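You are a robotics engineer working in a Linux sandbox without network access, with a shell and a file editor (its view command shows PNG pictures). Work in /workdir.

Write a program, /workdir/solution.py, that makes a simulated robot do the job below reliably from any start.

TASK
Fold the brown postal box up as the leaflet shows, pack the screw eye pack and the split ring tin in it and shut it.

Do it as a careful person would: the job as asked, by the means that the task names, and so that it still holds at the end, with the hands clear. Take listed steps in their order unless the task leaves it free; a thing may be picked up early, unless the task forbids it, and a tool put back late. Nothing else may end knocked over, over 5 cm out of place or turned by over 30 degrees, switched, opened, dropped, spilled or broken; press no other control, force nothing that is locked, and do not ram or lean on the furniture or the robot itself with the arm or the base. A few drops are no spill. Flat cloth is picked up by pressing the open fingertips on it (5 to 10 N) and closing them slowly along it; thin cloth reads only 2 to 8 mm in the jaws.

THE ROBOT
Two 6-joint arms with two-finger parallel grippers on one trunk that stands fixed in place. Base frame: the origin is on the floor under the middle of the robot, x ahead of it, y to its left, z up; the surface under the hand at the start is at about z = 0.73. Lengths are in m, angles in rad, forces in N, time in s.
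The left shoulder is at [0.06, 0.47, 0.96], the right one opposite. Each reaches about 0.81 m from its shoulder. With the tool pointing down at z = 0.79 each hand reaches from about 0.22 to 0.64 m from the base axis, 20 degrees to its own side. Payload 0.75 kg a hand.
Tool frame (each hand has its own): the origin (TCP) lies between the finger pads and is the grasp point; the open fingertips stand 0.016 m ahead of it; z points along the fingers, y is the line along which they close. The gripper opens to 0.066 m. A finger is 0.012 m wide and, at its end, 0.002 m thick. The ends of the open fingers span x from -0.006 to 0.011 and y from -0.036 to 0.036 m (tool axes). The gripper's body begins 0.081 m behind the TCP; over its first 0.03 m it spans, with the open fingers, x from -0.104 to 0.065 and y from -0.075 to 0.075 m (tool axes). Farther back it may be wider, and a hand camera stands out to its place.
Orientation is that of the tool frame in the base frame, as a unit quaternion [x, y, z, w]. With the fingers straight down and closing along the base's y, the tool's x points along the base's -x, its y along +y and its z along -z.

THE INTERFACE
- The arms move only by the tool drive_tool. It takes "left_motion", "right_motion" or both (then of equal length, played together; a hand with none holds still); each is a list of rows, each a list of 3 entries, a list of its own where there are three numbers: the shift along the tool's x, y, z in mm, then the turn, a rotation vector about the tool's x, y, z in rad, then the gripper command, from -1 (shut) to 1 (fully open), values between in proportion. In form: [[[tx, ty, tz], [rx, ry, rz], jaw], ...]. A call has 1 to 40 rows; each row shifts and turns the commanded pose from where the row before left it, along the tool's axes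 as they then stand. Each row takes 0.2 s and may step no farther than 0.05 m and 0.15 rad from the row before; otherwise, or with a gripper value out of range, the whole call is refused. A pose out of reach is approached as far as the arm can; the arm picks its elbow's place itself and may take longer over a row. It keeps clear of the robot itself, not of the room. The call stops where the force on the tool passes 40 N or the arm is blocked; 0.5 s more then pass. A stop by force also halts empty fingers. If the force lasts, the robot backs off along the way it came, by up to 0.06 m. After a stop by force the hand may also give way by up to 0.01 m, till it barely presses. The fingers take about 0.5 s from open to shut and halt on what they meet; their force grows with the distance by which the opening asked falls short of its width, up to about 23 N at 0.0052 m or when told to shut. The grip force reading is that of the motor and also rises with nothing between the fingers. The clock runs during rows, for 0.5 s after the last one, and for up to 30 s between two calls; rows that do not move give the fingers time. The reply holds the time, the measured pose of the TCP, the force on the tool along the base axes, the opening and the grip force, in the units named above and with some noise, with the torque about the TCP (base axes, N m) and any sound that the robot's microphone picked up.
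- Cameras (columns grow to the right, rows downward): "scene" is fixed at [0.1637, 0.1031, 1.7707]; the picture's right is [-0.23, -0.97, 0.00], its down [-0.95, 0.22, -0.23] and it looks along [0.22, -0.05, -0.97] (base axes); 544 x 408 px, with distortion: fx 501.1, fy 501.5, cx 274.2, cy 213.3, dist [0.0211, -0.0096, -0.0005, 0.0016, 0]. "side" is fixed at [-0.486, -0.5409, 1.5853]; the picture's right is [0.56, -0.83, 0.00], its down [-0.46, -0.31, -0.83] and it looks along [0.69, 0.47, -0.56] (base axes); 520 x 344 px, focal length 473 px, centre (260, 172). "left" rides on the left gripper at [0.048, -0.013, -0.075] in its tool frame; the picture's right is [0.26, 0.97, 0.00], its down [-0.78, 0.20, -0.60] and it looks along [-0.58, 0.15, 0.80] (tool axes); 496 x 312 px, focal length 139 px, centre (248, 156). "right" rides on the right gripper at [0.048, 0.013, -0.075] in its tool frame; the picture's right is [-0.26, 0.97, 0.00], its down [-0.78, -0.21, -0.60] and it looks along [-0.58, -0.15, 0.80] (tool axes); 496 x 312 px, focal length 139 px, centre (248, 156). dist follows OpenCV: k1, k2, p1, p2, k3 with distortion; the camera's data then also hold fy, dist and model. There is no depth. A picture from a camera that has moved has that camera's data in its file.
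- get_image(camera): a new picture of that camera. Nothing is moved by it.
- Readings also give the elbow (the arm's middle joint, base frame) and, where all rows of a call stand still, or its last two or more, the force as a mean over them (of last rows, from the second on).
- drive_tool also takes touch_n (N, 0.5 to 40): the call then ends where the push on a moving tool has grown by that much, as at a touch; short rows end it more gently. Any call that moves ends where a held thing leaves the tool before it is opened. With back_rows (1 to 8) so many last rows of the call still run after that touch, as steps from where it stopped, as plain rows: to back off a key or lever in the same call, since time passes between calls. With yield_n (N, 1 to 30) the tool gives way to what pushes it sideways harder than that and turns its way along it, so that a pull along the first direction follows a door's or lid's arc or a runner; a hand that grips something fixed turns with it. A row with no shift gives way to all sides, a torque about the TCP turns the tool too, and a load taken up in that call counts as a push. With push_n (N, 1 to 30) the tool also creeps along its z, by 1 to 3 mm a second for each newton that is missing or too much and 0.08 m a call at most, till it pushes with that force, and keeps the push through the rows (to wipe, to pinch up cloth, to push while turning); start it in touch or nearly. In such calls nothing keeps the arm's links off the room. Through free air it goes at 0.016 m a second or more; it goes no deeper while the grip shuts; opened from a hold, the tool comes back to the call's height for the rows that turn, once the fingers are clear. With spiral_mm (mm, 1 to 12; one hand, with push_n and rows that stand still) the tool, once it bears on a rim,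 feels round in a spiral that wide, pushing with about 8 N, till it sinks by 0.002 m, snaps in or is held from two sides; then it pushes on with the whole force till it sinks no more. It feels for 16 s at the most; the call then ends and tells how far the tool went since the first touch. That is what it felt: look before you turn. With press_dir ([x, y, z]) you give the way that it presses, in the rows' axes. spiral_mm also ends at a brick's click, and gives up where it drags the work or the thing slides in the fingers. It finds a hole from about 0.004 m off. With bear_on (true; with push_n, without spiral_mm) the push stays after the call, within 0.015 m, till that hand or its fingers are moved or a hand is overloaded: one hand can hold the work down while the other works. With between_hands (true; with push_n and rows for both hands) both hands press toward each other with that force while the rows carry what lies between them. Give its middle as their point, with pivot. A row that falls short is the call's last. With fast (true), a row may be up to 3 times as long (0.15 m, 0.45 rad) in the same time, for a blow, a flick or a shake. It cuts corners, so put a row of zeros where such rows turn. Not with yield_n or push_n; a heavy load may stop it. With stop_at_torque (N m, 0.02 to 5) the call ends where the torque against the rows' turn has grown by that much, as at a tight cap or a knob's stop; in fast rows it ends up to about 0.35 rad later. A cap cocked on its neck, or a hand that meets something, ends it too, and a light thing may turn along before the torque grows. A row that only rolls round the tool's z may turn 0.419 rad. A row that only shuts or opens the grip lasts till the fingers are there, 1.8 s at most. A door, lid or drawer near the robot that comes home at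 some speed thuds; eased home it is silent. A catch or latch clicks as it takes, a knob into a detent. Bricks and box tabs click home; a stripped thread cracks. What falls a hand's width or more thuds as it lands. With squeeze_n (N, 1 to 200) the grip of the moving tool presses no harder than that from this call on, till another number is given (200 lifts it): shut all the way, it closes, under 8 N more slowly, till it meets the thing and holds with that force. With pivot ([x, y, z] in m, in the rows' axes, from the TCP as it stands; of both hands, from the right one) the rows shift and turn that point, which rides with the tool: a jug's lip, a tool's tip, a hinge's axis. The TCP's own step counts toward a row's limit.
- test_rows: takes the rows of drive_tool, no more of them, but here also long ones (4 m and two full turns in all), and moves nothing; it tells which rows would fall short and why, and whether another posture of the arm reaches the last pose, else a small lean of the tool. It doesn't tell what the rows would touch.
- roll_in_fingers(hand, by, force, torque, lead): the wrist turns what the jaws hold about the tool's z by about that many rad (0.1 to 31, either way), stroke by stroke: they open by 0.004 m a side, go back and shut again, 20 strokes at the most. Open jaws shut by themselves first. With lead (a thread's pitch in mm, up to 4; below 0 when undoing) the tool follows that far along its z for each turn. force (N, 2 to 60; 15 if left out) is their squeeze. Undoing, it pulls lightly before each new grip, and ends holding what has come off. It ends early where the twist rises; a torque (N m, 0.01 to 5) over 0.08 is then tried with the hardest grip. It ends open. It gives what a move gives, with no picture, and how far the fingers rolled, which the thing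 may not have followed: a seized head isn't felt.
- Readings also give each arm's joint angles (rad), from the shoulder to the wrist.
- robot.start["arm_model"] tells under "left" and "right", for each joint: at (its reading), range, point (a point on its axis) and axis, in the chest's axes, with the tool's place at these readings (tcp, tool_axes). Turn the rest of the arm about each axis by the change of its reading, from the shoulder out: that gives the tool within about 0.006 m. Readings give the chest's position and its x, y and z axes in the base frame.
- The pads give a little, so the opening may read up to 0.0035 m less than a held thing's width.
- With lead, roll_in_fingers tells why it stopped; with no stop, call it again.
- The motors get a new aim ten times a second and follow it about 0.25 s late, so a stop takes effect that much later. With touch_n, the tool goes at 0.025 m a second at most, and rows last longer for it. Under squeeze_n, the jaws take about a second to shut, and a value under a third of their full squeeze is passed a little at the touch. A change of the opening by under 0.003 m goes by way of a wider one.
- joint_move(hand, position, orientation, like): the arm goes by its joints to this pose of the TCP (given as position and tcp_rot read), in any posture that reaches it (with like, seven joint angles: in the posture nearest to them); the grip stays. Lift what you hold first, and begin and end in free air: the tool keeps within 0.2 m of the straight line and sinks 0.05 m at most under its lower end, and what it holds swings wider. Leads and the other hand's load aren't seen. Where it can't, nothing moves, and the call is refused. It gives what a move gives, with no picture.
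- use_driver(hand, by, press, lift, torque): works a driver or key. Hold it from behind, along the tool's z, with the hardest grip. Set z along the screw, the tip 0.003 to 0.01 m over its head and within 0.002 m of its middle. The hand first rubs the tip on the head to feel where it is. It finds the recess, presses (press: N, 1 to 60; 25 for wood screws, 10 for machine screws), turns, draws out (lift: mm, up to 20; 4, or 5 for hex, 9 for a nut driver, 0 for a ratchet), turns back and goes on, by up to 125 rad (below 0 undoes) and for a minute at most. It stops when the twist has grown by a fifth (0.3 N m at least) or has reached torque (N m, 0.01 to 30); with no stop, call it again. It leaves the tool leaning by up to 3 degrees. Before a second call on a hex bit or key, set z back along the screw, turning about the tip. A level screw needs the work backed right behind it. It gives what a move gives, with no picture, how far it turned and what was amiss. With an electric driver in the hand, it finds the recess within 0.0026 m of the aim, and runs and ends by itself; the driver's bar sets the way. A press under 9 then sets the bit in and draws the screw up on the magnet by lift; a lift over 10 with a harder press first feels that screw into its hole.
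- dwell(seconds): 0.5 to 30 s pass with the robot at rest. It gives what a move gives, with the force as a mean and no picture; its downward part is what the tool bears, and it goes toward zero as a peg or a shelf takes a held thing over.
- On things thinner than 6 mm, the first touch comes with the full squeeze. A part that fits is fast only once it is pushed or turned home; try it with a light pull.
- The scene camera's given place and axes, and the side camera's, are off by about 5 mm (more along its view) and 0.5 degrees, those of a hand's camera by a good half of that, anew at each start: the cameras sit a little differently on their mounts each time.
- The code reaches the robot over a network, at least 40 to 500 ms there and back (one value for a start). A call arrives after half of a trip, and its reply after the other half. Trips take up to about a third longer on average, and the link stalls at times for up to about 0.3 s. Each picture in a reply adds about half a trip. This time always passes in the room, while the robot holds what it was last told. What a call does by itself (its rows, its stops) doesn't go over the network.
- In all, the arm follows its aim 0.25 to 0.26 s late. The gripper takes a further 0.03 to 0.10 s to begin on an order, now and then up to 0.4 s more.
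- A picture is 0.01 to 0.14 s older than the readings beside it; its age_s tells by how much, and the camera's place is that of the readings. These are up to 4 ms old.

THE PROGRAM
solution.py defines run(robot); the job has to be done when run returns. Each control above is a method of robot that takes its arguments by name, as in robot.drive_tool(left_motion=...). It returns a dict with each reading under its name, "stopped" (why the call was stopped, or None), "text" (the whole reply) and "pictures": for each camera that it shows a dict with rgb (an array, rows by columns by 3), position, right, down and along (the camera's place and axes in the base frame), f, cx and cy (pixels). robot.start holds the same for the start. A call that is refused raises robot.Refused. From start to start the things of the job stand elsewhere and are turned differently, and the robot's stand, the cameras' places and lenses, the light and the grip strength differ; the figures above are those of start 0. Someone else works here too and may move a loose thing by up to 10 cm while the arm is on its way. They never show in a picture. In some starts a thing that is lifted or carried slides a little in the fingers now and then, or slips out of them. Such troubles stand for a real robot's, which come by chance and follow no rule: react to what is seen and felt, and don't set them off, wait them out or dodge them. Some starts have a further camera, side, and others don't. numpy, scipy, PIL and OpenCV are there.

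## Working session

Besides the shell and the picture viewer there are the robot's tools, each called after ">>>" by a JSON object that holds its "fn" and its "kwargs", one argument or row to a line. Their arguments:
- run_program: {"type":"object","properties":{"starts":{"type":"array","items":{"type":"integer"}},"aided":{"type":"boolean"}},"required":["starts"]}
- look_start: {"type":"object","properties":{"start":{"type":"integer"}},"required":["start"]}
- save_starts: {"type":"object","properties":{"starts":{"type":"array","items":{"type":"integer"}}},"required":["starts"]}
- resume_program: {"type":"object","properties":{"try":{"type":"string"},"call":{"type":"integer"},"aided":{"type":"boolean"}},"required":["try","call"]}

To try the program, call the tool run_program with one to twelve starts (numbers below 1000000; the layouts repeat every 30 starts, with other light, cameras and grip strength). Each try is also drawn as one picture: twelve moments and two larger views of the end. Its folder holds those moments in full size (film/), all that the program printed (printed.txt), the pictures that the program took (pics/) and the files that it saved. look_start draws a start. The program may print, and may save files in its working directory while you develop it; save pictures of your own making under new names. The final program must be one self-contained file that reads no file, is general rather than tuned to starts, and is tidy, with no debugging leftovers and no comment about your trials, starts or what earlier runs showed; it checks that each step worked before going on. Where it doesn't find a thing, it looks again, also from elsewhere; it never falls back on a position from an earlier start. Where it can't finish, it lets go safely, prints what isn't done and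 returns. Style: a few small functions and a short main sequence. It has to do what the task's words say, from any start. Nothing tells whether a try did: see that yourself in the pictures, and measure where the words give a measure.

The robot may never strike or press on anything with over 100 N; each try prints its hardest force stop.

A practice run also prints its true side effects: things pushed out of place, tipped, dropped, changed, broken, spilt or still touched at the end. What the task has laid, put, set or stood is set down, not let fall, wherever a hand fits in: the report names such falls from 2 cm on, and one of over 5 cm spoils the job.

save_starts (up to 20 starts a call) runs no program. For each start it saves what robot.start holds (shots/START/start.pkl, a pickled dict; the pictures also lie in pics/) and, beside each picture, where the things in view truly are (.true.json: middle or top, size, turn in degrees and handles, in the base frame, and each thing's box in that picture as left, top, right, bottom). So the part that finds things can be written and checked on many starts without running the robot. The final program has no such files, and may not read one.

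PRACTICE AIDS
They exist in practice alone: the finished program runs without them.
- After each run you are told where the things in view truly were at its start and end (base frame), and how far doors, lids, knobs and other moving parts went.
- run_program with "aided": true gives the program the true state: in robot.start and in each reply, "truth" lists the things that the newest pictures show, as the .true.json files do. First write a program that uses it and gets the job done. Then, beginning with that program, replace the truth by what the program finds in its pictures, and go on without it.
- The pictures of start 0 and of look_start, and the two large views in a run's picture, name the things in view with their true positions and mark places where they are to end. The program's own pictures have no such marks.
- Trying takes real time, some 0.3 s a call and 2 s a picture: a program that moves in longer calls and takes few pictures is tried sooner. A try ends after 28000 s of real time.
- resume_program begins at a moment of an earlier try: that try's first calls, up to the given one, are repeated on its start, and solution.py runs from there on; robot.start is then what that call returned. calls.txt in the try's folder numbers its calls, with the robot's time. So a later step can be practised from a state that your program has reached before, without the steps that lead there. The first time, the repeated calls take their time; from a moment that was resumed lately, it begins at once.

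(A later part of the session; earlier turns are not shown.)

```bash
cd /workdir; cat src/i_items.py src/j_job.py; cat dev/harness.py
```

```text
# ------------------------------------------------------------------------------------ packing

# A thing to pack: its width in the jaws, whether they must take it across, and its place in the box.
Item = namedtuple("Item", "name find width oblong spot")
PACK = Item("screw eye pack", find_pack, 48, True, (-32, 6, CARD))
TIN = Item("split ring tin", find_tin, 54, False, (33, 6, CARD))
GRIP_HEIGHT = 4.5
SURE = 0.5  # the score from which a thing counts as found


def level(degrees):
    return np.r_[polar(degrees), 0]


def bearing(arm, point):
    """The direction and the distance of a point from the arm's shoulder, seen from above."""
    x, y = point[:2] - shoulder(arm.side)[:2]
    return np.degrees(np.arctan2(y, x)), np.hypot(x, y)


def facing(arm, point, line=None):
    """The hand's heading at a point: away from its shoulder, or the like way along a line."""
    away, _ = bearing(arm, point)
    return away if line is None else away + (line - away + 90) % 180 - 90


def grip_key(point, heading, lean, jaw, rise=0, step=None):
    """The key with the fingers round a thing that lies at this point, or this far above it."""
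    R = axes(polar(lean) @ [-Z, level(heading)], level(heading + 90))
    return free_key(point + (GRIP_HEIGHT + rise) * Z - R @ TIP, R, jaw, step)


def locate(cell, item):
    """The place (x, y, turn) of a thing, looked for from one lookout after another."""
    for lookout in LOOKOUTS:
        look_from(cell, lookout)
        score, place = max((item.find(view, cell.state) for view in cell.views()), key=lambda match: match[0])
        if score > SURE:
            return place
    raise Failed(f"the {item.name} is not in sight")


def holds(arm, item):
    return abs(arm.width - item.width + 2) < 5


def pick(cell, item, place):
    """Take hold of a thing, following it by the hand's camera; returns the arm and the hand's lean."""
    arm = cell.arms[int(place[1] < 0)]

    def key(jaw, rise=0, step=None):
        point = np.r_[place[:2], TABLE]
        return grip_key(point, facing(arm, point, place[2] if item.oblong else None), lean, jaw, rise, step)

    for _ in range(4):
        lean = np.clip((bearing(arm, place)[1] - 540) / 4, 0, 25)
        cell.move({arm: [key(1, 85)] * 2})
        before, (score, place) = place, item.find(cell.view(arm.name), cell.state)
        if score < SURE:
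            break
        if np.linalg.norm((place - before)[:2]) < 15:
            cell.move({arm: [key(1, 30, 20), key(1, 22, 8), key(1, 0, 6), key(1)]})
            cell.move({arm: [key(-1)] * 3}, squeeze_n=200)
            if holds(arm, item):
                return arm, lean
            cell.move({arm: [key(1)] * 2})
            raise Failed(f"the fingers missed the {item.name}")
    raise Failed(f"the {item.name} is not where it was seen")


def carry(cell, item, place, goal, height, line=None):
    """Pick a thing up, take it to the goal at this height and set it down, lengthwise along a line."""
    arm, lean = pick(cell, item, place)
    heading, ajar = facing(arm, goal, line), jaw_for(item.width + 7)

    def key(jaw, rise=0, step=None):
        return grip_key(goal, heading, lean, jaw, rise, step)

    cell.move({arm: [shifted(cell, arm.aim, height * Z, 15), key(-1, height, 25), key(-1, height)]})
    if not holds(arm, item):
        raise Failed(f"the {item.name} slipped out of the fingers")
    cell.move({arm: [key(-1, 10, 15), key(-1, 0, 4), key(-1)._replace(force=-3 * Z)]})
    if not holds(arm, item):
        raise Failed(f"the {item.name} slipped out of the fingers")
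    cell.move({arm: [key(ajar)] * 3 + [key(ajar, 20, 7), key(ajar, 110, 20)]})


def clear_away(cell, item):
    """Move a thing to the table's side if it lies where the box is to be folded."""
    place = locate(cell, item)
    if abs(place[1]) < 400:
        carry(cell, item, place, np.array([420, np.sign(place[1]) * 480, TABLE]), 14)


def in_box(cell, place):
    frame, origin = box_frame(cell.state)
    return (abs((place[:2] - origin[:2]) @ frame[:2, :2]) < [70, 40]).all()


def pack(cell, item):
    place = locate(cell, item)
    if not in_box(cell, place):
        frame, origin = box_frame(cell.state)
        carry(cell, item, place, origin + frame @ item.spot, 80, cell.state["place"][2] + 90)
        retire(cell)
        if not in_box(cell, locate(cell, item)):
            raise Failed(f"the {item.name} is not in the box")


# ---------------------------------------------------------------------------------- the steps

def get_ready(cell):
    for arm in cell.arms:
        cell.jump(arm, *rest_key(arm)[:2])
    calibrate(cell)


def bring(cell, x, y, turn):
    """Slide the box to where both hands can work on it."""
    mirror = cell.state["mirror"]
    goal = np.array([x, mirror * y, 90 + mirror * (turn - 90)], float)
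    for _ in range(4):
        off = goal - cell.state["place"]
        if np.linalg.norm(off[:2]) < 9 and abs((off[2] + 180) % 360 - 180) < 3.5:
            return
        drag(cell, goal)
        retire(cell)
        inspect(cell)
    raise Failed("the box does not slide into place")


def loosen(cell, arm, flap):
    """Flick a flat flap till it stands clear of the table."""
    for _ in range(5):
        if cell.state[flap.name] >= 8:
            return
        flick(cell, arm, flap)
        cell.state[flap.name] = 12
        cell.look(flap.name)
    raise Failed(f"the {flap.name} does not come off the table")


def fold_side(cell, flap, spot, peak):
    hold(cell, cell.back, stance(0, -0.6, level(150)), spot)
    loosen(cell, cell.front, flap)
    fold_over(cell, cell.front, flap, peak)
    cell.state.update({name: -30 for name, part in PANELS.items() if part.parent == flap.name})


def fold_ears(cell, end):
    """Fold both ears at the lid's end (1) or at the front (-1) inward."""
    arm, holder = (cell.back, cell.front)[::end]
    hold(cell, holder, stance(0, 0.6 * end, level(90 - 60 * end)), (0, -45 * end), 15)
    for side in (1, -1):
        fold_ear(cell, arm, side, end, -1, -48, 115)
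        fold_ear(cell, arm, side, end, 1, 25, 152)
    if end < 0:
        for side in (1, -1):
            square_up(cell, arm, side)


def roll_front(cell):
    """Raise the front wall, roll the inner wall over the ears and pinch the two together."""
    if tabs_locked(cell):
        return
    arm, state = cell.front, cell.state
    hold(cell, cell.back, stance(0, -1.05, level(120)), (0, 35), 24)
    loosen(cell, arm, Flap("front wall", 0, 123, 190, 0, -Y, 18))
    keys = roll_keys(cell, state["front wall"], state["wall top"] + state["inner wall"])
    behind = [0, -19, 16]
    cell.move({arm: [shifted(cell, keys[0], behind + 70 * Z), shifted(cell, keys[0], behind, 20)]})
    cell.move({arm: keys + keys[-1:]})
    slide_down(cell, arm)
    pinch_home(cell, arm)


def lock_tabs(cell):
    """Press the double wall down till both its tabs have clicked into the base."""
    for shift in (0, 40, -40):
        press_ridge(cell, cell.front, 24, shift=shift)
        if tabs_locked(cell):
            return
        lift_off(cell, cell.front)
    raise Failed("the tabs have not clicked home")


def fold_on_lid(cell, flap, holding, spot, peak):
    hold(cell, cell.front, holding, spot)
    loosen(cell, cell.back, flap)
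    fold_over(cell, cell.back, flap, peak, narrowest=-0.2)


def raise_lid(cell):
    """Lift the lid off the table, stand the back wall up and cradle both in the open fingers."""
    arm, first = cell.back, lift_key(cell, 0)
    cell.move({arm: [shifted(cell, first, [0, 40, 80]), shifted(cell, first, 25 * Y, 20), first._replace(step=5)]
               + [lift_key(cell, turn) for turn in [*np.linspace(0, 75, 14), *[75] * 10]]})
    cell.move({arm: [shifted(cell, lift_key(cell, turn), 0 * Z, 30) for turn in np.linspace(75, 10, 7)]
               + [shifted(cell, first, [0, 10, 5], 20)]})
    path = [*np.linspace((8, 8, 95, 0), (88, 30, 80, 1.5), 14), (90, 36, 70, 2), (90, 42, 60, 2), (90, 47, 48, 2)]
    cell.move({arm: [lid_key(cell, *point) for point in path]
               + [cradle_key(cell, lid, 3, gap) for lid, gap in ((47, 13), (54, 10), (54, 1), (54, 1))]})


def shut(cell):
    """Close the lid while the other hand bends the flap in behind the front wall."""
    front, back = cell.front, cell.back
    press_ridge(cell, front, 20, 1)
    raise_lid(cell)
    before = flap_key(cell, 54, 60)
    cell.move({front: [shifted(cell, key, shift, step) for key, shift, step in (
        (front.aim, [0, 0, 0], None), (front.aim, [0, -30, 10], 10), (front.aim, [0, -50, 50], 20),
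        (before, [0, -30, 20], 20), (before, [0, -5, 10], 20))]})
    cell.move({front: [flap_key(cell, 54, flap, force) for flap, force in np.linspace((60, 0), (114, 3), 8)]})
    lids = np.linspace(54, 74, 8)
    cell.move({front: [flap_key(cell, lid, 114) for lid in lids], back: [cradle_key(cell, lid) for lid in lids]})
    cell.move({front: [shifted(cell, front.aim, [0, -15, 3], 5), shifted(cell, front.aim, [0, -50, 40], 20)]})
    cell.move({back: [cradle_key(cell, lid, 4) for lid in (77, 81, 85, 88, 90, 90)]})
    cell.move({back: [cradle_key(cell, 90, 10)] * 3})
    cell.wait(5)
    cell.move({back: [shifted(cell, back.aim, shift, step) for shift, step in (
        ([0, 0, 0], None), ([0, 8, 8], 2), ([0, 60, 100], 15))]})


# A step: what it is for, where the box must lie for it, what is done, and the angles that the
# creases which it folds are to have afterward.
Step = namedtuple("Step", "name place act creases")
STEPS = [
    Step("find the flat box", None, get_ready, {}),
    Step("make room beside the pack", None, lambda cell: clear_away(cell, PACK), {}),
    Step("make room beside the tin", None, lambda cell: clear_away(cell, TIN), {}),
    Step("fold up the far side", (375, 50, 180), lambda cell: fold_side(
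        cell, Flap("far side", 0, 59, 126, 0.6, -X), (45, 25), 156), {"far side": 90}),
    Step("fold up the near side", (418, 0, 174), lambda cell: fold_side(
        cell, Flap("near side", 0, 59, 126, 0.4, -X), (-45, 25), 152), {"near side": 90}),
    Step("fold in the back ears", (385, 20, 180), lambda cell: fold_ears(cell, 1),
         {"near back ear": 87, "far back ear": 87}),
    Step("fold in the front ears", (385, 20, 180), lambda cell: fold_ears(cell, -1),
         {"near front ear": 87, "far front ear": 87}),
    Step("roll the front wall over", (385, 20, 180), roll_front,
         {"front wall": 90, "wall top": 85, "inner wall": 95}),
    Step("lock the front wall's tabs", None, lock_tabs, {}),
    Step("fold up the near wing", (408, 120, 180), lambda cell: fold_on_lid(
        cell, Flap("near wing", 205, 51.4, 110, -0.7, X), stance(-0.3, 0.7, X), (-30, 188), 158),
        {"near wing": 96}),
    Step("fold up the far wing", (385, 110, 180), lambda cell: fold_on_lid(
        cell, Flap("far wing", 205, 51.4, 110, -0.5, X), stance(-0.4, 0.5, level(75)), (22, 195), 158),
        {"far wing": 96}),
    Step("fold up the flap", (385, 110, 180), lambda cell: fold_on_lid(
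        cell, Flap("flap", -15, 51, 175, 0.3, Y), stance(-0.9, 0.5, level(165)), (10, 178), 105),
        {"flap": 62}),
    Step("pack the screw eye pack", (360, 0, 180), lambda cell: pack(cell, PACK), {}),
    Step("pack the split ring tin", None, lambda cell: pack(cell, TIN), {}),
    Step("shut the lid", None, shut, {"back wall": 89, "lid": 91, "flap": 88})]
TRIES = 3


def attempt(cell, step):
    """Try a step once, clear the hands and check the creases; returns what went wrong, if anything."""
    trouble = None
    try:
        if step.place:
            bring(cell, *step.place)
        step.act(cell)
    except (Failed, cell.robot.Refused) as failure:
        trouble = str(failure)
    retire(cell)
    cell.state.update(step.creases)
    inspect(cell, *step.creases)
    short = [f"the {name} stands at {cell.state[name]:.0f} degrees"
             for name, angle in step.creases.items() if cell.state[name] < angle - 20]
    return trouble or ", ".join(short) or None


def complete(cell, step):
    for _ in range(TRIES):
        trouble = attempt(cell, step)
        if trouble is None:
            return
        print(f"Trying to {step.name}: {trouble}.")
    raise Failed(trouble)


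def run(robot):
    cell = Cell(robot)
    for done, step in enumerate(STEPS):
        try:
            complete(cell, step)
        except (Failed, robot.Refused) as failure:
            print(f"Giving up, as {failure}. Not done: {'; '.join(left.name for left in STEPS[done:])}.")
            return
    print("The box is folded up, packed and shut.")
import sys,os,pickle,copy,re,traceback; sys.path.insert(0,'/workdir/dev')
import sol
from sol import *
np.set_printoptions(precision=1,suppress=True,linewidth=200)
def short(n):
    n=n.replace('brown postal box ','').replace('brown postal ','').replace('right ','near ').replace('left ','far ').replace('lid wing','wing').replace('lid flap','flap')
    return n
def log(*a):
    if Dev.dry: print(*a)
    else:
        with open('log.txt','a') as f: print(*a,file=f)
def abbr(n): return ''.join(w[0] for w in n.split()) if ' ' in n and 'wing' not in n else n.replace(' ','')
class Proxy:
    def __init__(s,robot): s._r=robot;s.start=robot.start;s.Refused=robot.Refused;s.calls=0;s.truth={};s.log=[];s.last=None;s.take(robot.start);s.cell=None;s.note=None
    def take(s,r):
        for t in r.get('truth',[]): s.truth[short(t['name'])]=t
        if 'left_force' in r: s.last=r
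    def __getattr__(s,name):
        f=getattr(s._r,name)
        def call(**k):
            r=f(**k);s.calls+=1;s.take(r)
            e=dict(kind=name,args=k,r=r,call=s.calls)
            if name=='get_image' and s.cell: e.update(state=copy.deepcopy(s.cell.state),joints={a.name:a.joints for a in s.cell.arms},creases=s.note,pressing=[a.name for a in s.cell.arms if a.aim and a.aim.force.any()]);s.note=None
            s.log.append(e)
            bad=[l for l in r['text'].split('\n') if re.search('reach|ound|heard|short|click|thud',l)]
            if r.get('stopped') or bad: log('  !',s.calls,r.get('stopped'),bad)
            return r
        return call
class Dev(Cell):
    dry=False
    def __init__(s,robot,resume=None):
        px=Proxy(robot);Cell.__init__(s,px);s.marks={}
        if resume:
            st=pickle.load(open(f'/workdir/runs/{resume[0]}/marks.pkl','rb'))[resume[1]]
            px.calls,tr,px.last=st.pop('_px');px.truth={**tr,**px.truth};s.__dict__.update(st)
        px.cell=s
        if s.dry: robot.attach(s)
    def mark(s,name):
        d={k:v for k,v in s.__dict__.items() if k not in('robot','marks')}
        d['_px']=(s.robot.calls,s.robot.truth,{k:v for k,v in s.robot.last.items() if k!='pictures'})
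        s.marks[name]=copy.deepcopy(d);pickle.dump(s.marks,open('marks.pkl','wb'));log('MARK',name,'call',s.robot.calls,'t',round(s.robot.last['time']))
    def save(s): pickle.dump(s.robot.log,open('log.pkl','wb'))
    def force(s,arm): return np.array(s.robot.last[arm.name+'_force'])@box_frame(s.state)[0]
    def tplace(s):
        b=s.robot.truth['box'];return np.r_[np.array(b['centre'][:2])*1000,b['yaw']]
    def tangles(s):
        A={n:t['now'] for n,t in s.robot.truth.items() if 'now' in t}
        if s.state['mirror']<0: A={n.replace('near','@').replace('far','near').replace('@','far'):v for n,v in A.items()}
        return A
    def err(s):
        d=s.tplace()-s.state['place'];d[2]=(d[2]+180)%360-180;d[:2]=np.r_[d[:2],0]@box_frame(s.state)[0][:,:2];return d
    def look(s,*cr):
        s.robot.note=cr
        try: V=Cell.look(s,*cr)
        except Failed: log('  look FAILED',s.robot.calls);raise
        if not s.dry and 'box' in s.robot.truth:
            A=s.tangles();old=getattr(s,'shown',{});s.shown=A
            log('  look',s.robot.calls,s.state['place'].round(),'off',s.err(),' '.join(f"{abbr(n)}={A.get(n,-99):.0f}"+(f"/{s.state[n]:.0f}" if n in cr else '') for n in PANELS if n in cr or abs(A.get(n,0)-old.get(n,0))>2),*(['TILT',s.robot.truth['box']['tilt']] if s.robot.truth['box']['tilt']>1 else []))
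        return V
    def show(s,tag='',cams=None,sync=False):
        if s.dry: return
        for c in cams if cams is not None else ('scene','left','right') if sync else ('scene',): s.view(c)
        A=s.tangles()
        print(tag,' '.join(f"{''.join(w[0] for w in n.split()) if ' ' in n and 'wing' not in n else n.replace(' ','')}={v:.0f}" for n,v in sorted(A.items()) if abs(v)>.6),'| off',s.err(),'tilt',s.robot.truth['box']['tilt'])
        if sync: s.state.update(A)
def harness(main,resume=None):
    def run(robot):
        c=Dev(robot,resume)
        try: main(c)
        except Exception: print(traceback.format_exc()[-700:])
        finally: c.save()
    return run

_pick,_locate=sol.pick,sol.locate
def titem(c,item):
    t=c.robot.truth.get(item.name);return np.r_[np.array(t['centre'])*1000-[0,0,730],t['yaw'],t['tilt']] if t else None
def locate(c,item):
    p=_locate(c,item);log('  locate',c.robot.calls,item.name,p,titem(c,item));return p
def pick(c,item,place):
    r=_pick(c,item,place);log('  pick',c.robot.calls,'w',round(r[0].width,1),'tip',r[0].pose()[0]+r[0].pose()[1]@TIP-[0,0,730],titem(c,item));return r
sol.locate,sol.pick=locate,pick
def job(first=0,last=99,tries=3):
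    def main(c):
        for i,step in enumerate(sol.STEPS):
            if not first<=i<=last: continue
            for t in range(tries):
                log(f'[{i}]',step.name);tr=sol.attempt(c,step)
                if tr is None: break
                log('  TROUBLE',tr)
            else: print('failed at',i,tr);return
            c.mark(i+1)
        if not c.dry and 'box' in c.robot.truth: log('END',' '.join(f'{abbr(n)}={v:.0f}' for n,v in sorted(c.tangles().items())))
        print('done')
    return main
```

```bash
cd /workdir; cat src/b_vision.py
```

```text
# ------------------------------------------------------------------------------ the pictures
# The state is a dict: "place" (x, y, turn) and "mirror" of the box, each crease's angle under its
# panel's name, "scene" (that camera's shift and turn) and, for each hand, the errors of its six
# joint readings followed by the shift and turn of its camera on the mount.

View = namedtuple("View", "name rgb cardness focal centre origin axes joints")
Edges = namedtuple("Edges", "view owners points normals pixels")
ARM_SPREAD = np.array([0.03, 0.02, 0.02, 0.06, 0.06, 0.06, 2, 2, 3, 0.005, 0.005, 0.005])
SCENE_SPREAD = np.array([4, 4, 8, 0.008, 0.008, 0.008])
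FINGER = np.array([(19.08, 53.52, -35), (7.88, 33.33, 16.42), (-1.72, 32.86, 15.16),
                   (-18.65, 37.25, -35)])


def make_view(name, picture, joints=None):
    """An undistorted picture with its camera; a hand camera's place is in the tool frame."""
    rgb, focal = np.asarray(picture["rgb"], np.float32), picture["f"]
    if "dist" in picture:
        lens = [np.array([[focal, 0, picture["cx"]], [0, fy, picture["cy"]], [0, 0, 1]])
                for fy in (picture["fy"], focal)]
        rgb = cv2.undistort(rgb, lens[0], np.array(picture["dist"], float), None, lens[1])
    if name in SIDE:
        origin = np.array([48.0, -13 * SIDE[name], -75])
        frame = axes([-0.577, 0.153 * SIDE[name], 0.802], [0.2565 * SIDE[name], 0.9665, 0])
        frame = np.column_stack([frame[:, 1], -frame[:, 0], frame[:, 2]])
    else:
        origin = 1000 * np.array(picture["position"])
        frame = np.column_stack([picture[k] for k in ("right", "down", "along")])
    cardness = np.clip((redness(rgb) - 0.03) * 10, -1, 1) * (rgb.max(-1) > 45)
    centre = np.array([picture["cx"], picture["cy"]]) - 0.5
    return View(name, rgb, cardness, focal, centre, origin, frame, joints)


def redness(rgb):
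    """Above zero on brown card, below zero on the green table."""
    return (rgb[..., 0] - rgb[..., 1]) / (rgb.max(-1) + 10)


def tool_pose(view, state):
    return forward(SIDE[view.name], view.joints + state[view.name][:6])


def camera(view, state):
    error = state[view.name][-6:]
    origin, frame = view.origin + error[:3], rot(error[3:]) @ view.axes
    if view.name in SIDE:
        p, R = tool_pose(view, state)
        return p + R @ origin, R @ frame
    return origin, frame


def project(view, state, points):
    """Pixels of these points; those behind the camera go far off the picture."""
    origin, frame = camera(view, state)
    d = (points - origin) @ frame
    return view.centre + view.focal * d[..., :2] / np.maximum(d[..., 2:], 2)


def sample(image, pixels, outside=0.0):
    at = [pixels[..., 1], pixels[..., 0]]
    if image.ndim == 3:
        return np.stack([sample(layer, pixels, outside) for layer in np.moveaxis(image, 2, 0)], -1)
    return map_coordinates(image, at, order=1, cval=outside)


RIM = np.vstack([part.rim for part in PANELS.values()])
RIM_NORMALS = np.vstack([part.normals for part in PANELS.values()])
RIM_OWNERS = np.repeat(np.arange(len(PANELS)), [len(part.rim) for part in PANELS.values()])


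def placed(poses, owners, points):
    """Points of the flat blank, moved along with the panels that own them."""
    R, t = (np.array(part)[owners] for part in zip(*poses.values()))
    return np.einsum("nij,...nj->...ni", R, points) + t


def silhouette(view, state):
    """The pixels that the box would cover."""
    mask = np.zeros(view.cardness.shape, np.float32)
    faces = placed(panel_poses(state), RIM_OWNERS, np.stack([RIM, RIM + CARD * Z]))
    pixels = np.round(16 * project(view, state, faces)).astype(np.int32)
    for owner in range(len(PANELS)):
        hull = cv2.convexHull(pixels[:, RIM_OWNERS == owner].reshape(-1, 2))
        cv2.fillConvexPoly(mask, hull, 1.0, shift=4)
    return mask


def overlap(views, state):
    """How well the box as believed covers card and spares the table, in pixels."""
    return sum(float((silhouette(view, state) * view.cardness).sum()) for view in views)


def choose(views, state, options):
    """Adopt whichever of these changes to the state fits the pictures best."""
    state.update(max(options, key=lambda option: overlap(views, {**state, **option})))


def find_steps(view, level, pixels, normals, reach):
    """Where `level` falls most steeply along each normal, and the colours before and after."""
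    along = np.arange(-reach - 3, reach + 3.1, 0.5)
    colours = sample(view.rgb, pixels[:, None] + normals[:, None] * along[:, None])
    values, rows = level(colours), np.arange(len(pixels))[:, None]
    best = (values[:, 4:-8] - values[:, 8:-4]).argmax(1)
    window = best[:, None] + np.arange(13)
    values, colours = values[rows, window], colours[rows, window]
    share = np.clip((values - values[:, -1:]) / (values[:, :1] - values[:, -1:] + 1e-6), 0, 1)
    offset = along[best] + 0.5 * (share.sum(1) - 0.5)
    return pixels + normals * offset[:, None], colours[:, 0], colours[:, -1]


def picture_normals(view, state, points, tangents, outward):
    """Pixels of edge points, and the edges' normals in the picture on the outward side."""
    pixels = project(view, state, points)
    run = project(view, state, tangents) - pixels
    normals = run[..., ::-1] * [1, -1] / (np.linalg.norm(run, axis=-1, keepdims=True) + 1e-9)
    sign = np.sign(((project(view, state, outward) - pixels) * normals).sum(-1, keepdims=True))
    return pixels, normals * sign


def card_edges(view, state, reach):
    """Points of the box's outline, matched with steps from card to table in the picture."""
    poses = panel_poses(state)
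    pixels, normals = picture_normals(view, state, *placed(poses, RIM_OWNERS, np.stack(
        [RIM, RIM + np.cross(Z, RIM_NORMALS), RIM + RIM_NORMALS])))
    upper = project(view, state, placed(poses, RIM_OWNERS, RIM + CARD * Z))
    raised = ((upper - pixels) * normals).sum(1, keepdims=True) > 0
    pixels, points = np.where(raised, upper, pixels), RIM + raised * CARD * Z
    free = sample(silhouette(view, state), pixels + 3 * normals, 1.0) == 0
    found, inside, outside = find_steps(view, lambda c: c[..., 0] - c[..., 1], pixels, normals, reach)
    good = (free & (redness(inside) > 0.07) & (redness(outside) < 0.02) & (inside.max(1) > 40)
            & (redness(inside) - redness(outside) > 0.15) & (outside.max(1) > 0.35 * inside.max(1)))
    return Edges(view, RIM_OWNERS[good], points[good], normals[good], found[good])


def finger_edges(view, state, reach):
    """Points of the open fingers' outline, matched with steps from dark to bright."""
    spans = ((0.2, 0.92, 14), (0.25, 0.75, 5), (0.06, 0.8, 14))
    rows = [(m * (a + t * (b - a)), m * (b - a) / 100, m * (a + t * (b - a) - FINGER.mean(0)) / 100)
            for m in ([1, 1, 1], [1, -1, 1])
            for a, b, span in zip(FINGER, FINGER[1:], spans) for t in np.linspace(*span)]
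    points, tangents, outward = np.moveaxis(rows, 1, 0)
    p, R = tool_pose(view, state)
    pixels, normals = picture_normals(
        view, state, *(p + np.stack([points, points + tangents, points + outward]) @ R.T))
    found, inside, outside = find_steps(view, lambda c: -c.mean(-1), pixels, normals, reach)
    good = outside.mean(1) > 1.6 * inside.mean(1) + 8
    return Edges(view, None, points[good], normals[good], found[good])


def misfit(matches, state):
    """Distances, in pixels, between the edges as believed and as seen."""
    poses, errors = panel_poses(state), []
    for view, owners, points, normals, pixels in matches:
        if owners is None:
            p, R = tool_pose(view, state)
            points, weight = p + points @ R.T, 2
        else:
            points, weight = placed(poses, owners, points), 1
        errors.append(weight * ((project(view, state, points) - pixels) * normals).sum(1))
    return np.concatenate(errors)


def fit(views, state, spreads, prior=None, reaches=(8, 4, 2), finders=(card_edges,)):
    """Adjust the named parts of the state to the edges seen; returns how many edge points agree."""
    prior = {**state, **(prior or {})}
    mean = np.hstack([prior[name] for name in spreads])
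    spread = np.hstack(list(spreads.values()))
    cuts = np.cumsum([np.size(value) for value in spreads.values()])[:-1]

    def unpack(x):
        parts = np.split(mean + x * spread, cuts)
        return {name: part if len(part) > 1 else part[0] for name, part in zip(spreads, parts)}

    def residuals(x):
        errors = misfit(matches, {**state, **unpack(x)}) / scale
        return np.r_[np.sign(errors) * np.sqrt(np.log1p(errors ** 2)), x]

    x = (np.hstack([state[name] for name in spreads]) - mean) / spread
    for reach in reaches:
        matches = [find(view, state, reach) for view in views for find in finders
                   if find is card_edges or view.name in SIDE]
        scale = max(0.6, reach / 4)
        x = least_squares(residuals, x, max_nfev=12, ftol=1e-4).x
        state.update(unpack(x))
    return int((abs(misfit(matches, state)) < 1).sum())


CELL = 3.0
GRID = np.stack(np.meshgrid(np.arange(90, 780, CELL), np.arange(-660, 660, CELL)), -1)


def from_above(view, state, image, height, outside=0.0):
    """A picture's values on the grid of the table, for things of this height."""
    points = np.dstack([GRID, np.full(GRID.shape[:2], TABLE + height)])
    return sample(image, project(view, state, points), outside)


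def stencil(outlines, turn, margin=0):
    """Grid weights that average over these outlines, less the average over a band round them."""
    half = int((max(np.linalg.norm(o, axis=1).max() for o in outlines) + margin) / CELL) + 2
    inside = np.zeros((2 * half + 1,) * 2, np.float32)
    for outline in outlines:
        cells = np.array(outline)[:, :2] @ rot(np.radians(turn) * Z)[:2, :2].T / CELL + half
        cv2.fillPoly(inside, [np.round(16 * cells).astype(np.int32)], 1.0, shift=4)
    width = 2 * int(margin / CELL) + 1
    band = cv2.dilate(inside, cv2.getStructuringElement(cv2.MORPH_ELLIPSE, (width, width))) - inside
    return inside / inside.sum() - band / max(band.sum(), 1)


def sweep(evidence, weights):
    return cv2.filter2D(evidence, -1, weights, borderType=cv2.BORDER_CONSTANT)


def best_match(scores_at, turns):
    """The highest score over the grid and these turns, and its place (x, y, turn)."""
    on_table = (GRID[..., 0] > 220) & (abs(GRID[..., 1]) < 620)
    turn = max(turns, key=lambda turn: scores_at(turn)[on_table].max())
    scores = scores_at(turn) * on_table
    near = np.linalg.norm(GRID - GRID[np.unravel_index(scores.argmax(), scores.shape)], axis=-1) < 10
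    weights = np.maximum(scores[near] - 0.9 * scores.max(), 1e-9)
    return scores.max(), np.r_[np.average(GRID[near], 0, weights), turn]


def new_state():
    state = {name: 0.0 for name, part in PANELS.items() if part.parent}
    state.update(place=np.zeros(3), mirror=1, scene=np.zeros(6), left=np.zeros(12), right=np.zeros(12))
    return state


def find_blank(views, state):
    """Search the whole table for the flat blank; returns how many edge points agree."""
    evidence = sum(from_above(view, state, view.cardness, CARD) for view in views) / len(views)
    outlines = [part.rim for part in PANELS.values()]
    _, state["place"] = best_match(lambda turn: sweep(evidence, stencil(outlines, turn, 20)), range(0, 360, 4))
    state["mirror"] = 1 if polar(state["place"][2])[0] < 0 else -1
    return fit(views, state, {"place": [20, 20, 5]})


def find_tin(view, state):
    """Score and place of the tin: a disc that is redder or pinker than all round it."""
    red, green, blue = np.moveaxis(view.rgb, 2, 0)
    pinkness = np.clip((red + blue - 2 * green) / (view.rgb.max(-1) + 30), -0.1, 0.3) / 0.4
    evidence = from_above(view, state, pinkness, 9)
    disc = 26 * np.array([polar(angle) for angle in range(0, 360, 15)])
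    return best_match(lambda turn: sweep(evidence, stencil([disc], turn, 12)), [0])


def find_pack(view, state):
    """Score and place of the pack: an orange stripe along one edge of a dark oblong, less the print."""
    yellowness = (view.rgb[..., 1] - view.rgb[..., 2]) / (view.rgb.max(-1) + 10)
    orange = np.clip(np.minimum(6 * (redness(view.rgb) - 0.22), 12 * (yellowness - 0.05)), 0, 1)
    orange, dark = (cv2.morphologyEx(from_above(view, state, image, 17), cv2.MORPH_CLOSE, np.ones((3, 3)))
                    for image in (orange, -np.log(view.rgb.mean(-1) + 10)))

    def scores_at(turn):
        stripe, body, *sides = (stencil([strip(y0, 41, y1, 41)], turn)
                                for y0, y1 in ((-22, -13), (-7, 22), (-40, -28), (32, 44)))
        striped = sweep(orange, stripe) - np.maximum(sweep(orange, body), sweep(orange, sides[0]))
        darker = sweep(dark, body) - np.maximum(*(sweep(dark, side) for side in sides))
        return striped * np.clip(4 * darker, 0, 1)

    return best_match(scores_at, range(0, 360, 4))


def climb(views, state, steps):
    """Shift and turn the box as believed for as long as it covers more card."""
    moves = np.vstack([np.zeros(3), np.diag([1, 1, 0.3]), -np.diag([1, 1, 0.3])])
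    for step in steps:
        before = None
        while before is None or (before != state["place"]).any():
            before = state["place"]
            choose(views, state, [{"place": before + step * move} for move in moves])


def observe(views, state, creases=()):
    """Update the box's place and these creases, which may fall short; returns how many edge points agree."""
    trials = [dict(state), dict(state)]
    climb(views, trials[1], (48, 24, 12))
    for trial in trials * 2:
        for name in creases:
            trial[name] = max(np.linspace(state[name], 0, 16), key=lambda angle: (
                overlap(views, {**trial, name: angle}) + 3 * angle))
        climb(views, trial, (6,))
    choose(views, state, trials)
    low = {name: 6 for name in creases if state[name] < 45}
    return fit(views, state, {"place": [10, 10, 3], **low}, reaches=(10, 5, 3, 2))


def search_round(views, state):
    """Look for the box all round the place where it was."""
    options = []
    for shift in np.ndindex(3, 3, 3):
        trial = {**state, "place": state["place"] + (np.array(shift) - 1) * [80, 80, 25]}
        climb(views, trial, (24, 12))
        options.append({"place": trial["place"]})
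    choose(views, state, options)
```

```bash
cd /workdir; ls runs/058_start11; cat runs/058_start11/log.txt; echo ------; cat runs/058_start28/log.txt
```

```text
calls.txt
film
film.png
log.pkl
log.txt
marks.pkl
pics
printed.txt
solution.py
[0] find the flat box
  look 28 [421. 122. 162.] off [-5.  -4.6  0.1] 
  look 31 [421. 122. 162.] off [-5.1 -4.6  0. ] 
MARK 1 call 31 t 54
[1] make room beside the pack
  locate 35 screw eye pack [387.5 380.7 240. ] [ 395.  385.    8. -117.    0.]
  pick 39 w 47.5 tip [392.  381.4   3.3] [ 397.  383.    8. -118.    0.]
  look 47 [421. 122. 162.] off [-5.  -4.3  0.1] 
MARK 2 call 47 t 96
[2] make room beside the tin
  locate 51 split ring tin [ 392.  -337.9    0. ] [ 399. -333.    8.   66.    0.]
  pick 55 w 52.3 tip [ 392.5 -335.3    2.1] [ 399. -333.    9.   67.    0.]
  look 63 [421. 122. 162.] off [-5.1 -4.7  0.1] 
MARK 3 call 63 t 116
[3] fold up the far side
  look 73 [380.  56. 178.] off [-6.9 -2.6  0. ] 
  look 80 [376.  58. 179.] off [-7.  -2.6 -0.2] fs=26/12
  look 94 [376.  56. 179.] off [-6.7 -2.8 -0.3] fs=89/90 ffe=-31 fbe=-31
MARK 4 call 94 t 182
[4] fold up the near side
  look 104 [416.   3. 175.] off [-6.3 -3.5  0.1] 
  look 111 [423.   1. 173.] off [-5.9 -3.4  0.2] ns=10/8
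  look 117 [426.   1. 171.] off [-6.7 -3.2 -0. ] ns=28/25
  look 131 [425.   0. 171.] off [-5.5 -3.7 -0.3] ns=91/84 nfe=-35 nbe=-35
MARK 5 call 131 t 259
[5] fold in the back ears
  look 141 [396.  19. 177.] off [-6.3 -2.6 -0.3] 
  look 151 [388.  20. 179.] off [-7.  -2.7  0.4] 
  look 183 [388.  20. 179.] off [-7.2 -3.4  0.5] ns=82 nbe=88/87 fs=81 fbe=87/87
MARK 6 call 183 t 373
[6] fold in the front ears
  look 217 [388.  20. 178.] off [-7.2 -3.   0.6] ns=92 nfe=87/87 fs=90 ffe=87/87
MARK 7 call 217 t 469
[7] roll the front wall over
  look 224 [387.  20. 178.] off [-7.5 -2.4 -0.4] fw=0/1
  look 230 [387.  20. 178.] off [-7.5 -2.2 -0.3] fw=23/24
  ! 232 stopped in row 26 (left hand): the held thing left the tool; the commanded pose is now the measured one []
  ! 241 None ['heard: click, click']
  look 249 [388.  15. 179.] off [-8.1 -2.5 -0.6] fw=90/90 wt=82/85 iw=97/95 nfe=90 ffe=90
MARK 8 call 249 t 536
[8] lock the front wall's tabs
  look 255 [390.  16. 178.] off [-7.2 -2.9 -0.3] wt=84
MARK 9 call 255 t 550
[9] fold up the near wing
  look 265 [409. 107. 176.] off [-6.4 -2.5  0.2] 
  look 275 [410. 107. 176.] off [-6.2 -3.   0.1] 
  look 285 [410. 108. 176.] off [-6.2 -2.1 -0.1] 
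  look 295 [410. 108. 176.] off [-6.  -2.1 -0.1] 
  look 298 [410. 108. 176.] off [-6.  -2.2 -0. ] nearwing=0/3
  TROUBLE the box does not slide into place
[9] fold up the near wing
  look 308 [410. 109. 176.] off [-5.9 -2.4 -0.1] 
  look 318 [410. 109. 176.] off [-5.5 -2.6  0. ] 
  look 328 [410. 109. 176.] off [-5.7 -2.7 -0. ] 
  look 338 [410. 109. 176.] off [-5.7 -2.5 -0.1] 
  look 341 [410. 109. 176.] off [-5.7 -2.4 -0. ] nearwing=0/4
  TROUBLE the box does not slide into place
[9] fold up the near wing
  look 351 [410. 109. 176.] off [-6.  -2.3 -0.1] 
  look 361 [410. 109. 176.] off [-5.4 -2.5  0. ] 
  look 371 [410. 109. 176.] off [-6.5 -3.   0. ] 
  look 381 [410. 110. 176.] off [-6.4 -2.8  0. ] 
  look 384 [411. 110. 176.] off [-6.2 -2.6  0.1] nearwing=0/6
  TROUBLE the box does not slide into place
------
[0] find the flat box
  look 28 [ 432. -143.   23.] off [-2.6  2.6  0.4] 
  look 31 [ 432. -143.   23.] off [-2.5  2.6  0.3] 
MARK 1 call 31 t 53
[1] make room beside the pack
  locate 35 screw eye pack [500.4 265.4  84. ] [499. 270.   8.  83.   0.]
  pick 39 w 47.3 tip [500.4 271.5   2.8] [498. 270.   8.  83.   0.]
  look 47 [ 432. -144.   23.] off [-2.4  2.8  0.4] 
MARK 2 call 47 t 97
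[2] make room beside the tin
  locate 51 split ring tin [ 382.9 -372.     0. ] [ 386. -368.    8. -101.    0.]
  pick 55 w 52.4 tip [ 382.8 -368.9    3.4] [ 386. -368.    9. -101.    0.]
  look 63 [ 432. -143.   23.] off [-2.2  2.6  0.3] 
MARK 3 call 63 t 117
[3] fold up the far side
  look 73 [384. -54.   3.] off [0.5 2.2 0.9] 
  look 83 [380. -52.   2.] off [-0.1  1.9  0.1] 
  look 90 [373. -55.   0.] off [0.  2.3 0.9] fs=14/17
  look 104 [374. -56.  -0.] off [0.3 1.9 0.1] fs=88/90 ffe=-17 fbe=-17
MARK 4 call 104 t 199
[4] fold up the near side
  look 114 [420.  -5.   5.] off [0.7 2.8 0.2] 
  look 121 [426.  -5.   7.] off [-0.5  3.9  0.7] ns=7/8
  look 127 [430.  -4.   9.] off [0.4 3.5 0.8] ns=26/26
  look 141 [429.  -3.   9.] off [0.3 3.  0.8] ns=91/84 nfe=-36 nbe=-36
MARK 5 call 141 t 277
[5] fold in the back ears
  look 151 [395. -19.   2.] off [0.5 2.7 0.8] 
  look 161 [385. -20.   1.] off [0.7 2.4 0.7] 
  look 193 [385. -19.   1.] off [-0.   2.1  0.6] ns=82 nbe=87/87 fs=81 fbe=87/87
MARK 6 call 193 t 390
[6] fold in the front ears
  look 227 [385. -18.   1.] off [0.5 2.5 0.6] ns=92 nfe=88/87 fs=89 ffe=86/87
MARK 7 call 227 t 488
[7] roll the front wall over
  look 234 [384. -18.   1.] off [0.1 2.1 0.8] fw=0/1
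  look 240 [385. -19.   1.] off [0.6 2.6 0.7] fw=0/0
  look 246 [385. -18.   1.] off [0.8 2.1 0.6] fw=0/0
  look 252 [385. -18.   2.] off [-0.   2.5  0.4] fw=24/24
  ! 254 stopped in row 26 (right hand): the held thing left the tool; the commanded pose is now the measured one []
  ! 264 None ['heard: click, click']
  look 272 [385. -11.   2.] off [0.2 2.7 0.2] fw=90/90 wt=80/85 iw=99/95 ffe=90
MARK 8 call 272 t 579
[8] lock the front wall's tabs
  look 278 [386. -11.   2.] off [0.6 2.1 1. ] wt=87 iw=92
MARK 9 call 278 t 593
[9] fold up the near wing
  look 288 [ 408. -107.    5.] off [-0.8  2.7  1. ] 
  look 298 [ 409. -108.    5.] off [-1.2  3.   0.8] 
  look 308 [ 409. -108.    5.] off [-1.2  2.9  0.8] 
  look 318 [ 409. -108.    5.] off [-1.2  3.1  0.9] 
  look 321 [ 409. -108.    5.] off [-1.2  3.1  0.8] nearwing=0/3
  TROUBLE the box does not slide into place
[9] fold up the near wing
  look 331 [ 409. -108.    5.] off [-1.1  3.1  0.9] 
  look 341 [ 410. -108.    5.] off [-0.8  3.4  0.8] 
  look 351 [ 409. -109.    5.] off [-0.8  2.7  0.8] 
  look 361 [ 410. -109.    5.] off [-0.6  2.9  0.8] 
  look 364 [ 410. -109.    5.] off [-0.5  3.   0.8] nearwing=0/2
  TROUBLE the box does not slide into place
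[9] fold up the near wing
  look 374 [ 410. -109.    5.] off [-0.8  3.   0.8] 
  look 384 [ 409. -110.    5.] off [-1.8  3.4  0.9] 
  look 394 [ 409. -109.    5.] off [-1.3  3.1  0.8] 
  look 404 [ 410. -109.    5.] off [-0.4  3.1  0.7] 
  look 407 [ 410. -109.    5.] off [-0.4  3.1  0.7] nearwing=0/3
  TROUBLE the box does not slide into place
```

```bash
cd /workdir; cat runs/058_start25/log.txt; cat tmp/tr.py tmp/pic.py
```

```text
[0] find the flat box
  look 28 [396.  73. 170.] off [-2.4  3.   0.4] 
  look 31 [396.  73. 170.] off [-2.4  3.1  0.4] 
MARK 1 call 31 t 58
[1] make room beside the pack
  locate 35 screw eye pack [553.7 377.5  76. ] [562. 374.   8.  75.   0.]
  pick 39 w 47.5 tip [559.4 379.6   3.5] [560. 374.   8.  75.   0.]
  look 47 [396.  73. 170.] off [-2.3  2.8  0.4] 
MARK 2 call 47 t 107
[2] make room beside the tin
  locate 51 split ring tin [ 382.1 -450.3    0. ] [ 381. -452.    8. -156.    0.]
  look 56 [396.  73. 170.] off [-2.2  3.1  0.4] 
MARK 3 call 56 t 115
[3] fold up the far side
  look 66 [383.  53. 177.] off [-1.7  3.7  0.1] 
  look 73 [377.  54. 178.] off [-2.1  3.1 -0.3] fs=10/10
  look 87 [377.  54. 179.] off [-1.9  2.7  0.4] fs=89/90 ffe=-25 fbe=-25
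MARK 4 call 87 t 188
[4] fold up the near side
  look 97 [416.   4. 175.] off [-1.2  3.2  0. ] 
  look 104 [424.   1. 173.] off [-1.7  3.2  0.3] ns=0/5
  look 110 [427.  -0. 172.] off [-2.6  3.6  0.3] ns=7/11
  look 124 [426.  -1. 173.] off [-2.   3.5  0.5] ns=91/90 nfe=-33 nbe=-33
MARK 5 call 124 t 273
[5] fold in the back ears
  look 134 [400.  17. 177.] off [-2.4  3.   0.1] 
  look 144 [386.  22. 179.] off [-2.2  3.9 -0.1] 
  look 176 [386.  22. 179.] off [-1.4  3.  -0.2] ns=82 nbe=87/87 fs=81 fbe=86/87
MARK 6 call 176 t 396
[6] fold in the front ears
  look 210 [387.  21. 178.] off [-1.7  3.1 -0.5] ns=92 nfe=86/87 fs=83 ffe=86/87
MARK 7 call 210 t 499
[7] roll the front wall over
  look 217 [388.  21. 178.] off [-1.   3.7  0.2] fw=0/1 iw=2
  look 223 [388.  20. 177.] off [-1.9  3.8 -0.4] fw=0/2
  look 229 [389.  19. 177.] off [-1.5  3.7 -0. ] fw=0/1
  look 235 [389.  18. 177.] off [-2.1  4.   0.3] fw=-0/1
  look 241 [389.  18. 177.] off [-2.1  4.   0.5] fw=24/24
  look 247 [389.  17. 177.] off [-1.8  2.6  0.3] fw=24/23 wt=0/-7 iw=0/8
  TROUBLE the front wall does not come off the table
[7] roll the front wall over
  ! 253 None ['heard: click, click']
  look 261 [390.  13. 176.] off [-1.8  4.6  0.1] fw=90/90 wt=80/85 iw=99/95 nfe=90 fs=90 ffe=90
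MARK 8 call 261 t 619
[8] lock the front wall's tabs
  look 267 [390.  14. 176.] off [-2.7  4.6  0.2] wt=91 iw=88
MARK 9 call 267 t 634
[9] fold up the near wing
  look 277 [411. 108. 179.] off [-1.8  4.6  0.5] 
  look 287 [410. 122. 180.] off [-1.8  4.5  0.1] 
  look 294 [404. 125. 185.] off [-1.6  3.9  0.4] nearwing=0/-1
  look 300 [399. 126. 188.] off [-1.1  3.9  0. ] nearwing=10/11
  look 314 [400. 127. 187.] off [-1.2  4.7 -0.1] nearwing=95/96
MARK 10 call 314 t 737
[10] fold up the far wing
  look 324 [389. 113. 183.] off [-0.8  4.9  0.5] 
  look 331 [386. 112. 183.] off [-1.3  4.6 -0.1] farwing=14/8
  look 345 [387. 112. 183.] off [-1.7  5.  -0.4] farwing=99/96
MARK 11 call 345 t 812
[11] fold up the flap
  look 352 [386. 112. 184.] off [-1.3  3.9  0.2] flap=12/11
  look 366 [386. 114. 184.] off [-1.4  6.5 -0.1] flap=66/58
MARK 12 call 366 t 871
[12] pack the screw eye pack
  look 376 [367.   9. 181.] off [-1.5  5.9 -0.3] 
  look 386 [363.  -0. 180.] off [-1.3  5.8  0.2] 
  locate 390 screw eye pack [419. 471.   4.] [419. 475.   8.   4.   0.]
  pick 394 w 47.3 tip [416.8 478.5   1.2] [419. 474.   9.   4.   0.]
  locate 403 screw eye pack [397.2  -8.8 268. ] [397. -15.  11. -90.   0.]
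  look 408 [363.   1. 180.] off [-2.2  7.9  0.2] 
MARK 13 call 408 t 976
[13] pack the split ring tin
  locate 412 split ring tin [ 381.7 -451.     0. ] [ 381. -452.    8. -156.    0.]
  pick 416 w 52.7 tip [ 384.3 -451.5    3.8] [ 381. -454.    9. -156.    0.]
  locate 425 split ring tin [327.5  -5.3   0. ] [332.  -9.  11. -69.   0.]
  look 430 [363.   0. 180.] off [-2.1  7.3  0.3] 
MARK 14 call 430 t 1013
[14] shut the lid
  ! 440 stopped in row 3 (right hand): the force on the tool passed its limit at 40 N (the readings are from after the stop); the commanded pose is now the measured one []
  look 447 [367.   6. 180.] off [-1.1  5.4 -0.1] bw=50/47 lid=50/49 flap=44/15 nearwing=92 farwing=96
  TROUBLE stopped in row 3 (right hand): the force on the tool passed its limit at 40 N (the readings are from after the stop); the commanded pose is now the measured one
[14] shut the lid
  ! 452 stopped in row 23 (right hand): the force on the tool passed its limit at 40 N (the readings are from after the stop); the commanded pose is now the measured one []
  look 458 [388.  21. 184.] off [-1.   5.3  0.1] bw=50/47 lid=50/49 flap=44/15
  TROUBLE stopped in row 23 (right hand): the force on the tool passed its limit at 40 N (the readings are from after the stop); the commanded pose is now the measured one
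[14] shut the lid
  look 477 [396.  94. 182.] off [-1.4  5.6 -0.6] bw=63/47 lid=51/52 flap=43/12 nearwing=88
  TROUBLE the back wall stands at 47 degrees, the lid stands at 52 degrees, the flap stands at 12 degrees
# trace: tr.py RUN from to names...   (tip in the box frame, force, true angles)
import sys,pickle; sys.path.insert(0,'/workdir/dev')
from harness import *
L=pickle.load(open(f'runs/{sys.argv[1]}/log.pkl','rb'));i0,i1=int(sys.argv[2]),int(sys.argv[3]);T={}
for k,e in enumerate(L):
    for t in e['r'].get('truth',[]): T[short(t['name'])]=t
    if not i0<=e['call']<=i1 or e['kind']=='get_image': continue
    st=next((x['state'] for x in L[k:] if 'state' in x),None) or [x['state'] for x in L if 'state' in x][-1];c=Cell(None);c.state.update(st);c.read(e['r'])
    A={n:t['now'] for n,t in T.items() if 'now' in t}
    if st['mirror']<0: A={n.replace('near','@').replace('far','near').replace('@','far'):v for n,v in A.items()}
    A={abbr(n):v for n,v in A.items()};txt=''
    for a in c.arms:
        if a.name+'_motion' in e['args']: txt+=f" {'F' if a is c.front else 'B'}{len(e['args'][a.name+'_motion'])} {c.tip(a).round()} w{a.width:.0f} {(np.array(e['r'][a.name+'_force'])@box_frame(st)[0]).round()}"
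    print(e['call'],txt.replace('. ',' ').replace('.]',']'),' '.join(f'{n}={A.get(n,-99):.1f}' for n in sys.argv[4:]),e['r'].get('heard') or '',(e['r']['stopped'] or '')[:50])
# montage of logged pictures by call number, with the believed outline: pic.py RUN calls...
import sys,pickle; sys.path.insert(0,'/workdir/dev')
from sol import *
from PIL import Image,ImageDraw
L={e['call']:e for e in pickle.load(open(f'runs/{sys.argv[1]}/log.pkl','rb'))}
ims=[]
for a in sys.argv[2:]:
    e=L[int(a)];cam=e['args']['camera'];im=Image.fromarray(np.uint8(e['r']['pictures'][cam]['rgb']));ImageDraw.Draw(im).text((2,2),f'{a} {cam}',fill='yellow');ims.append(im)
cols=min(3,len(ims));M=Image.new('RGB',(544*cols,408*((len(ims)+cols-1)//cols)))
for k,i in enumerate(ims): M.paste(i,(k%cols*544,k//cols*408))
M.save('tmp/m.png')
```

```bash
cd /workdir; python3 tmp/tr.py 058_start11 256 285 bw lid; python3 tmp/tr.py 058_start25 430 477 bw lid flap nearwing farwing; python3 tmp/pic.py 058_start25 428 429 430 445 446 447
```

```text
Traceback (most recent call last):
  File "/workdir/tmp/tr.py", line 8, in <module>
    st=next((x['state'] for x in L[k:] if 'state' in x),None) or [x['state'] for x in L if 'state' in x][-1];c=Cell(None);c.state.update(st);c.read(e['r'])
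                                                                                                               ~~~~^^^^^^
  File "/workdir/dev/sol.py", line 568, in __init__
    self.read(robot.start)
              ^^^^^^^^^^^
AttributeError: 'NoneType' object has no attribute 'start'
Traceback (most recent call last):
  File "/workdir/tmp/tr.py", line 8, in <module>
    st=next((x['state'] for x in L[k:] if 'state' in x),None) or [x['state'] for x in L if 'state' in x][-1];c=Cell(None);c.state.update(st);c.read(e['r'])
                                                                                                               ~~~~^^^^^^
  File "/workdir/dev/sol.py", line 568, in __init__
    self.read(robot.start)
              ^^^^^^^^^^^
AttributeError: 'NoneType' object has no attribute 'start'
```

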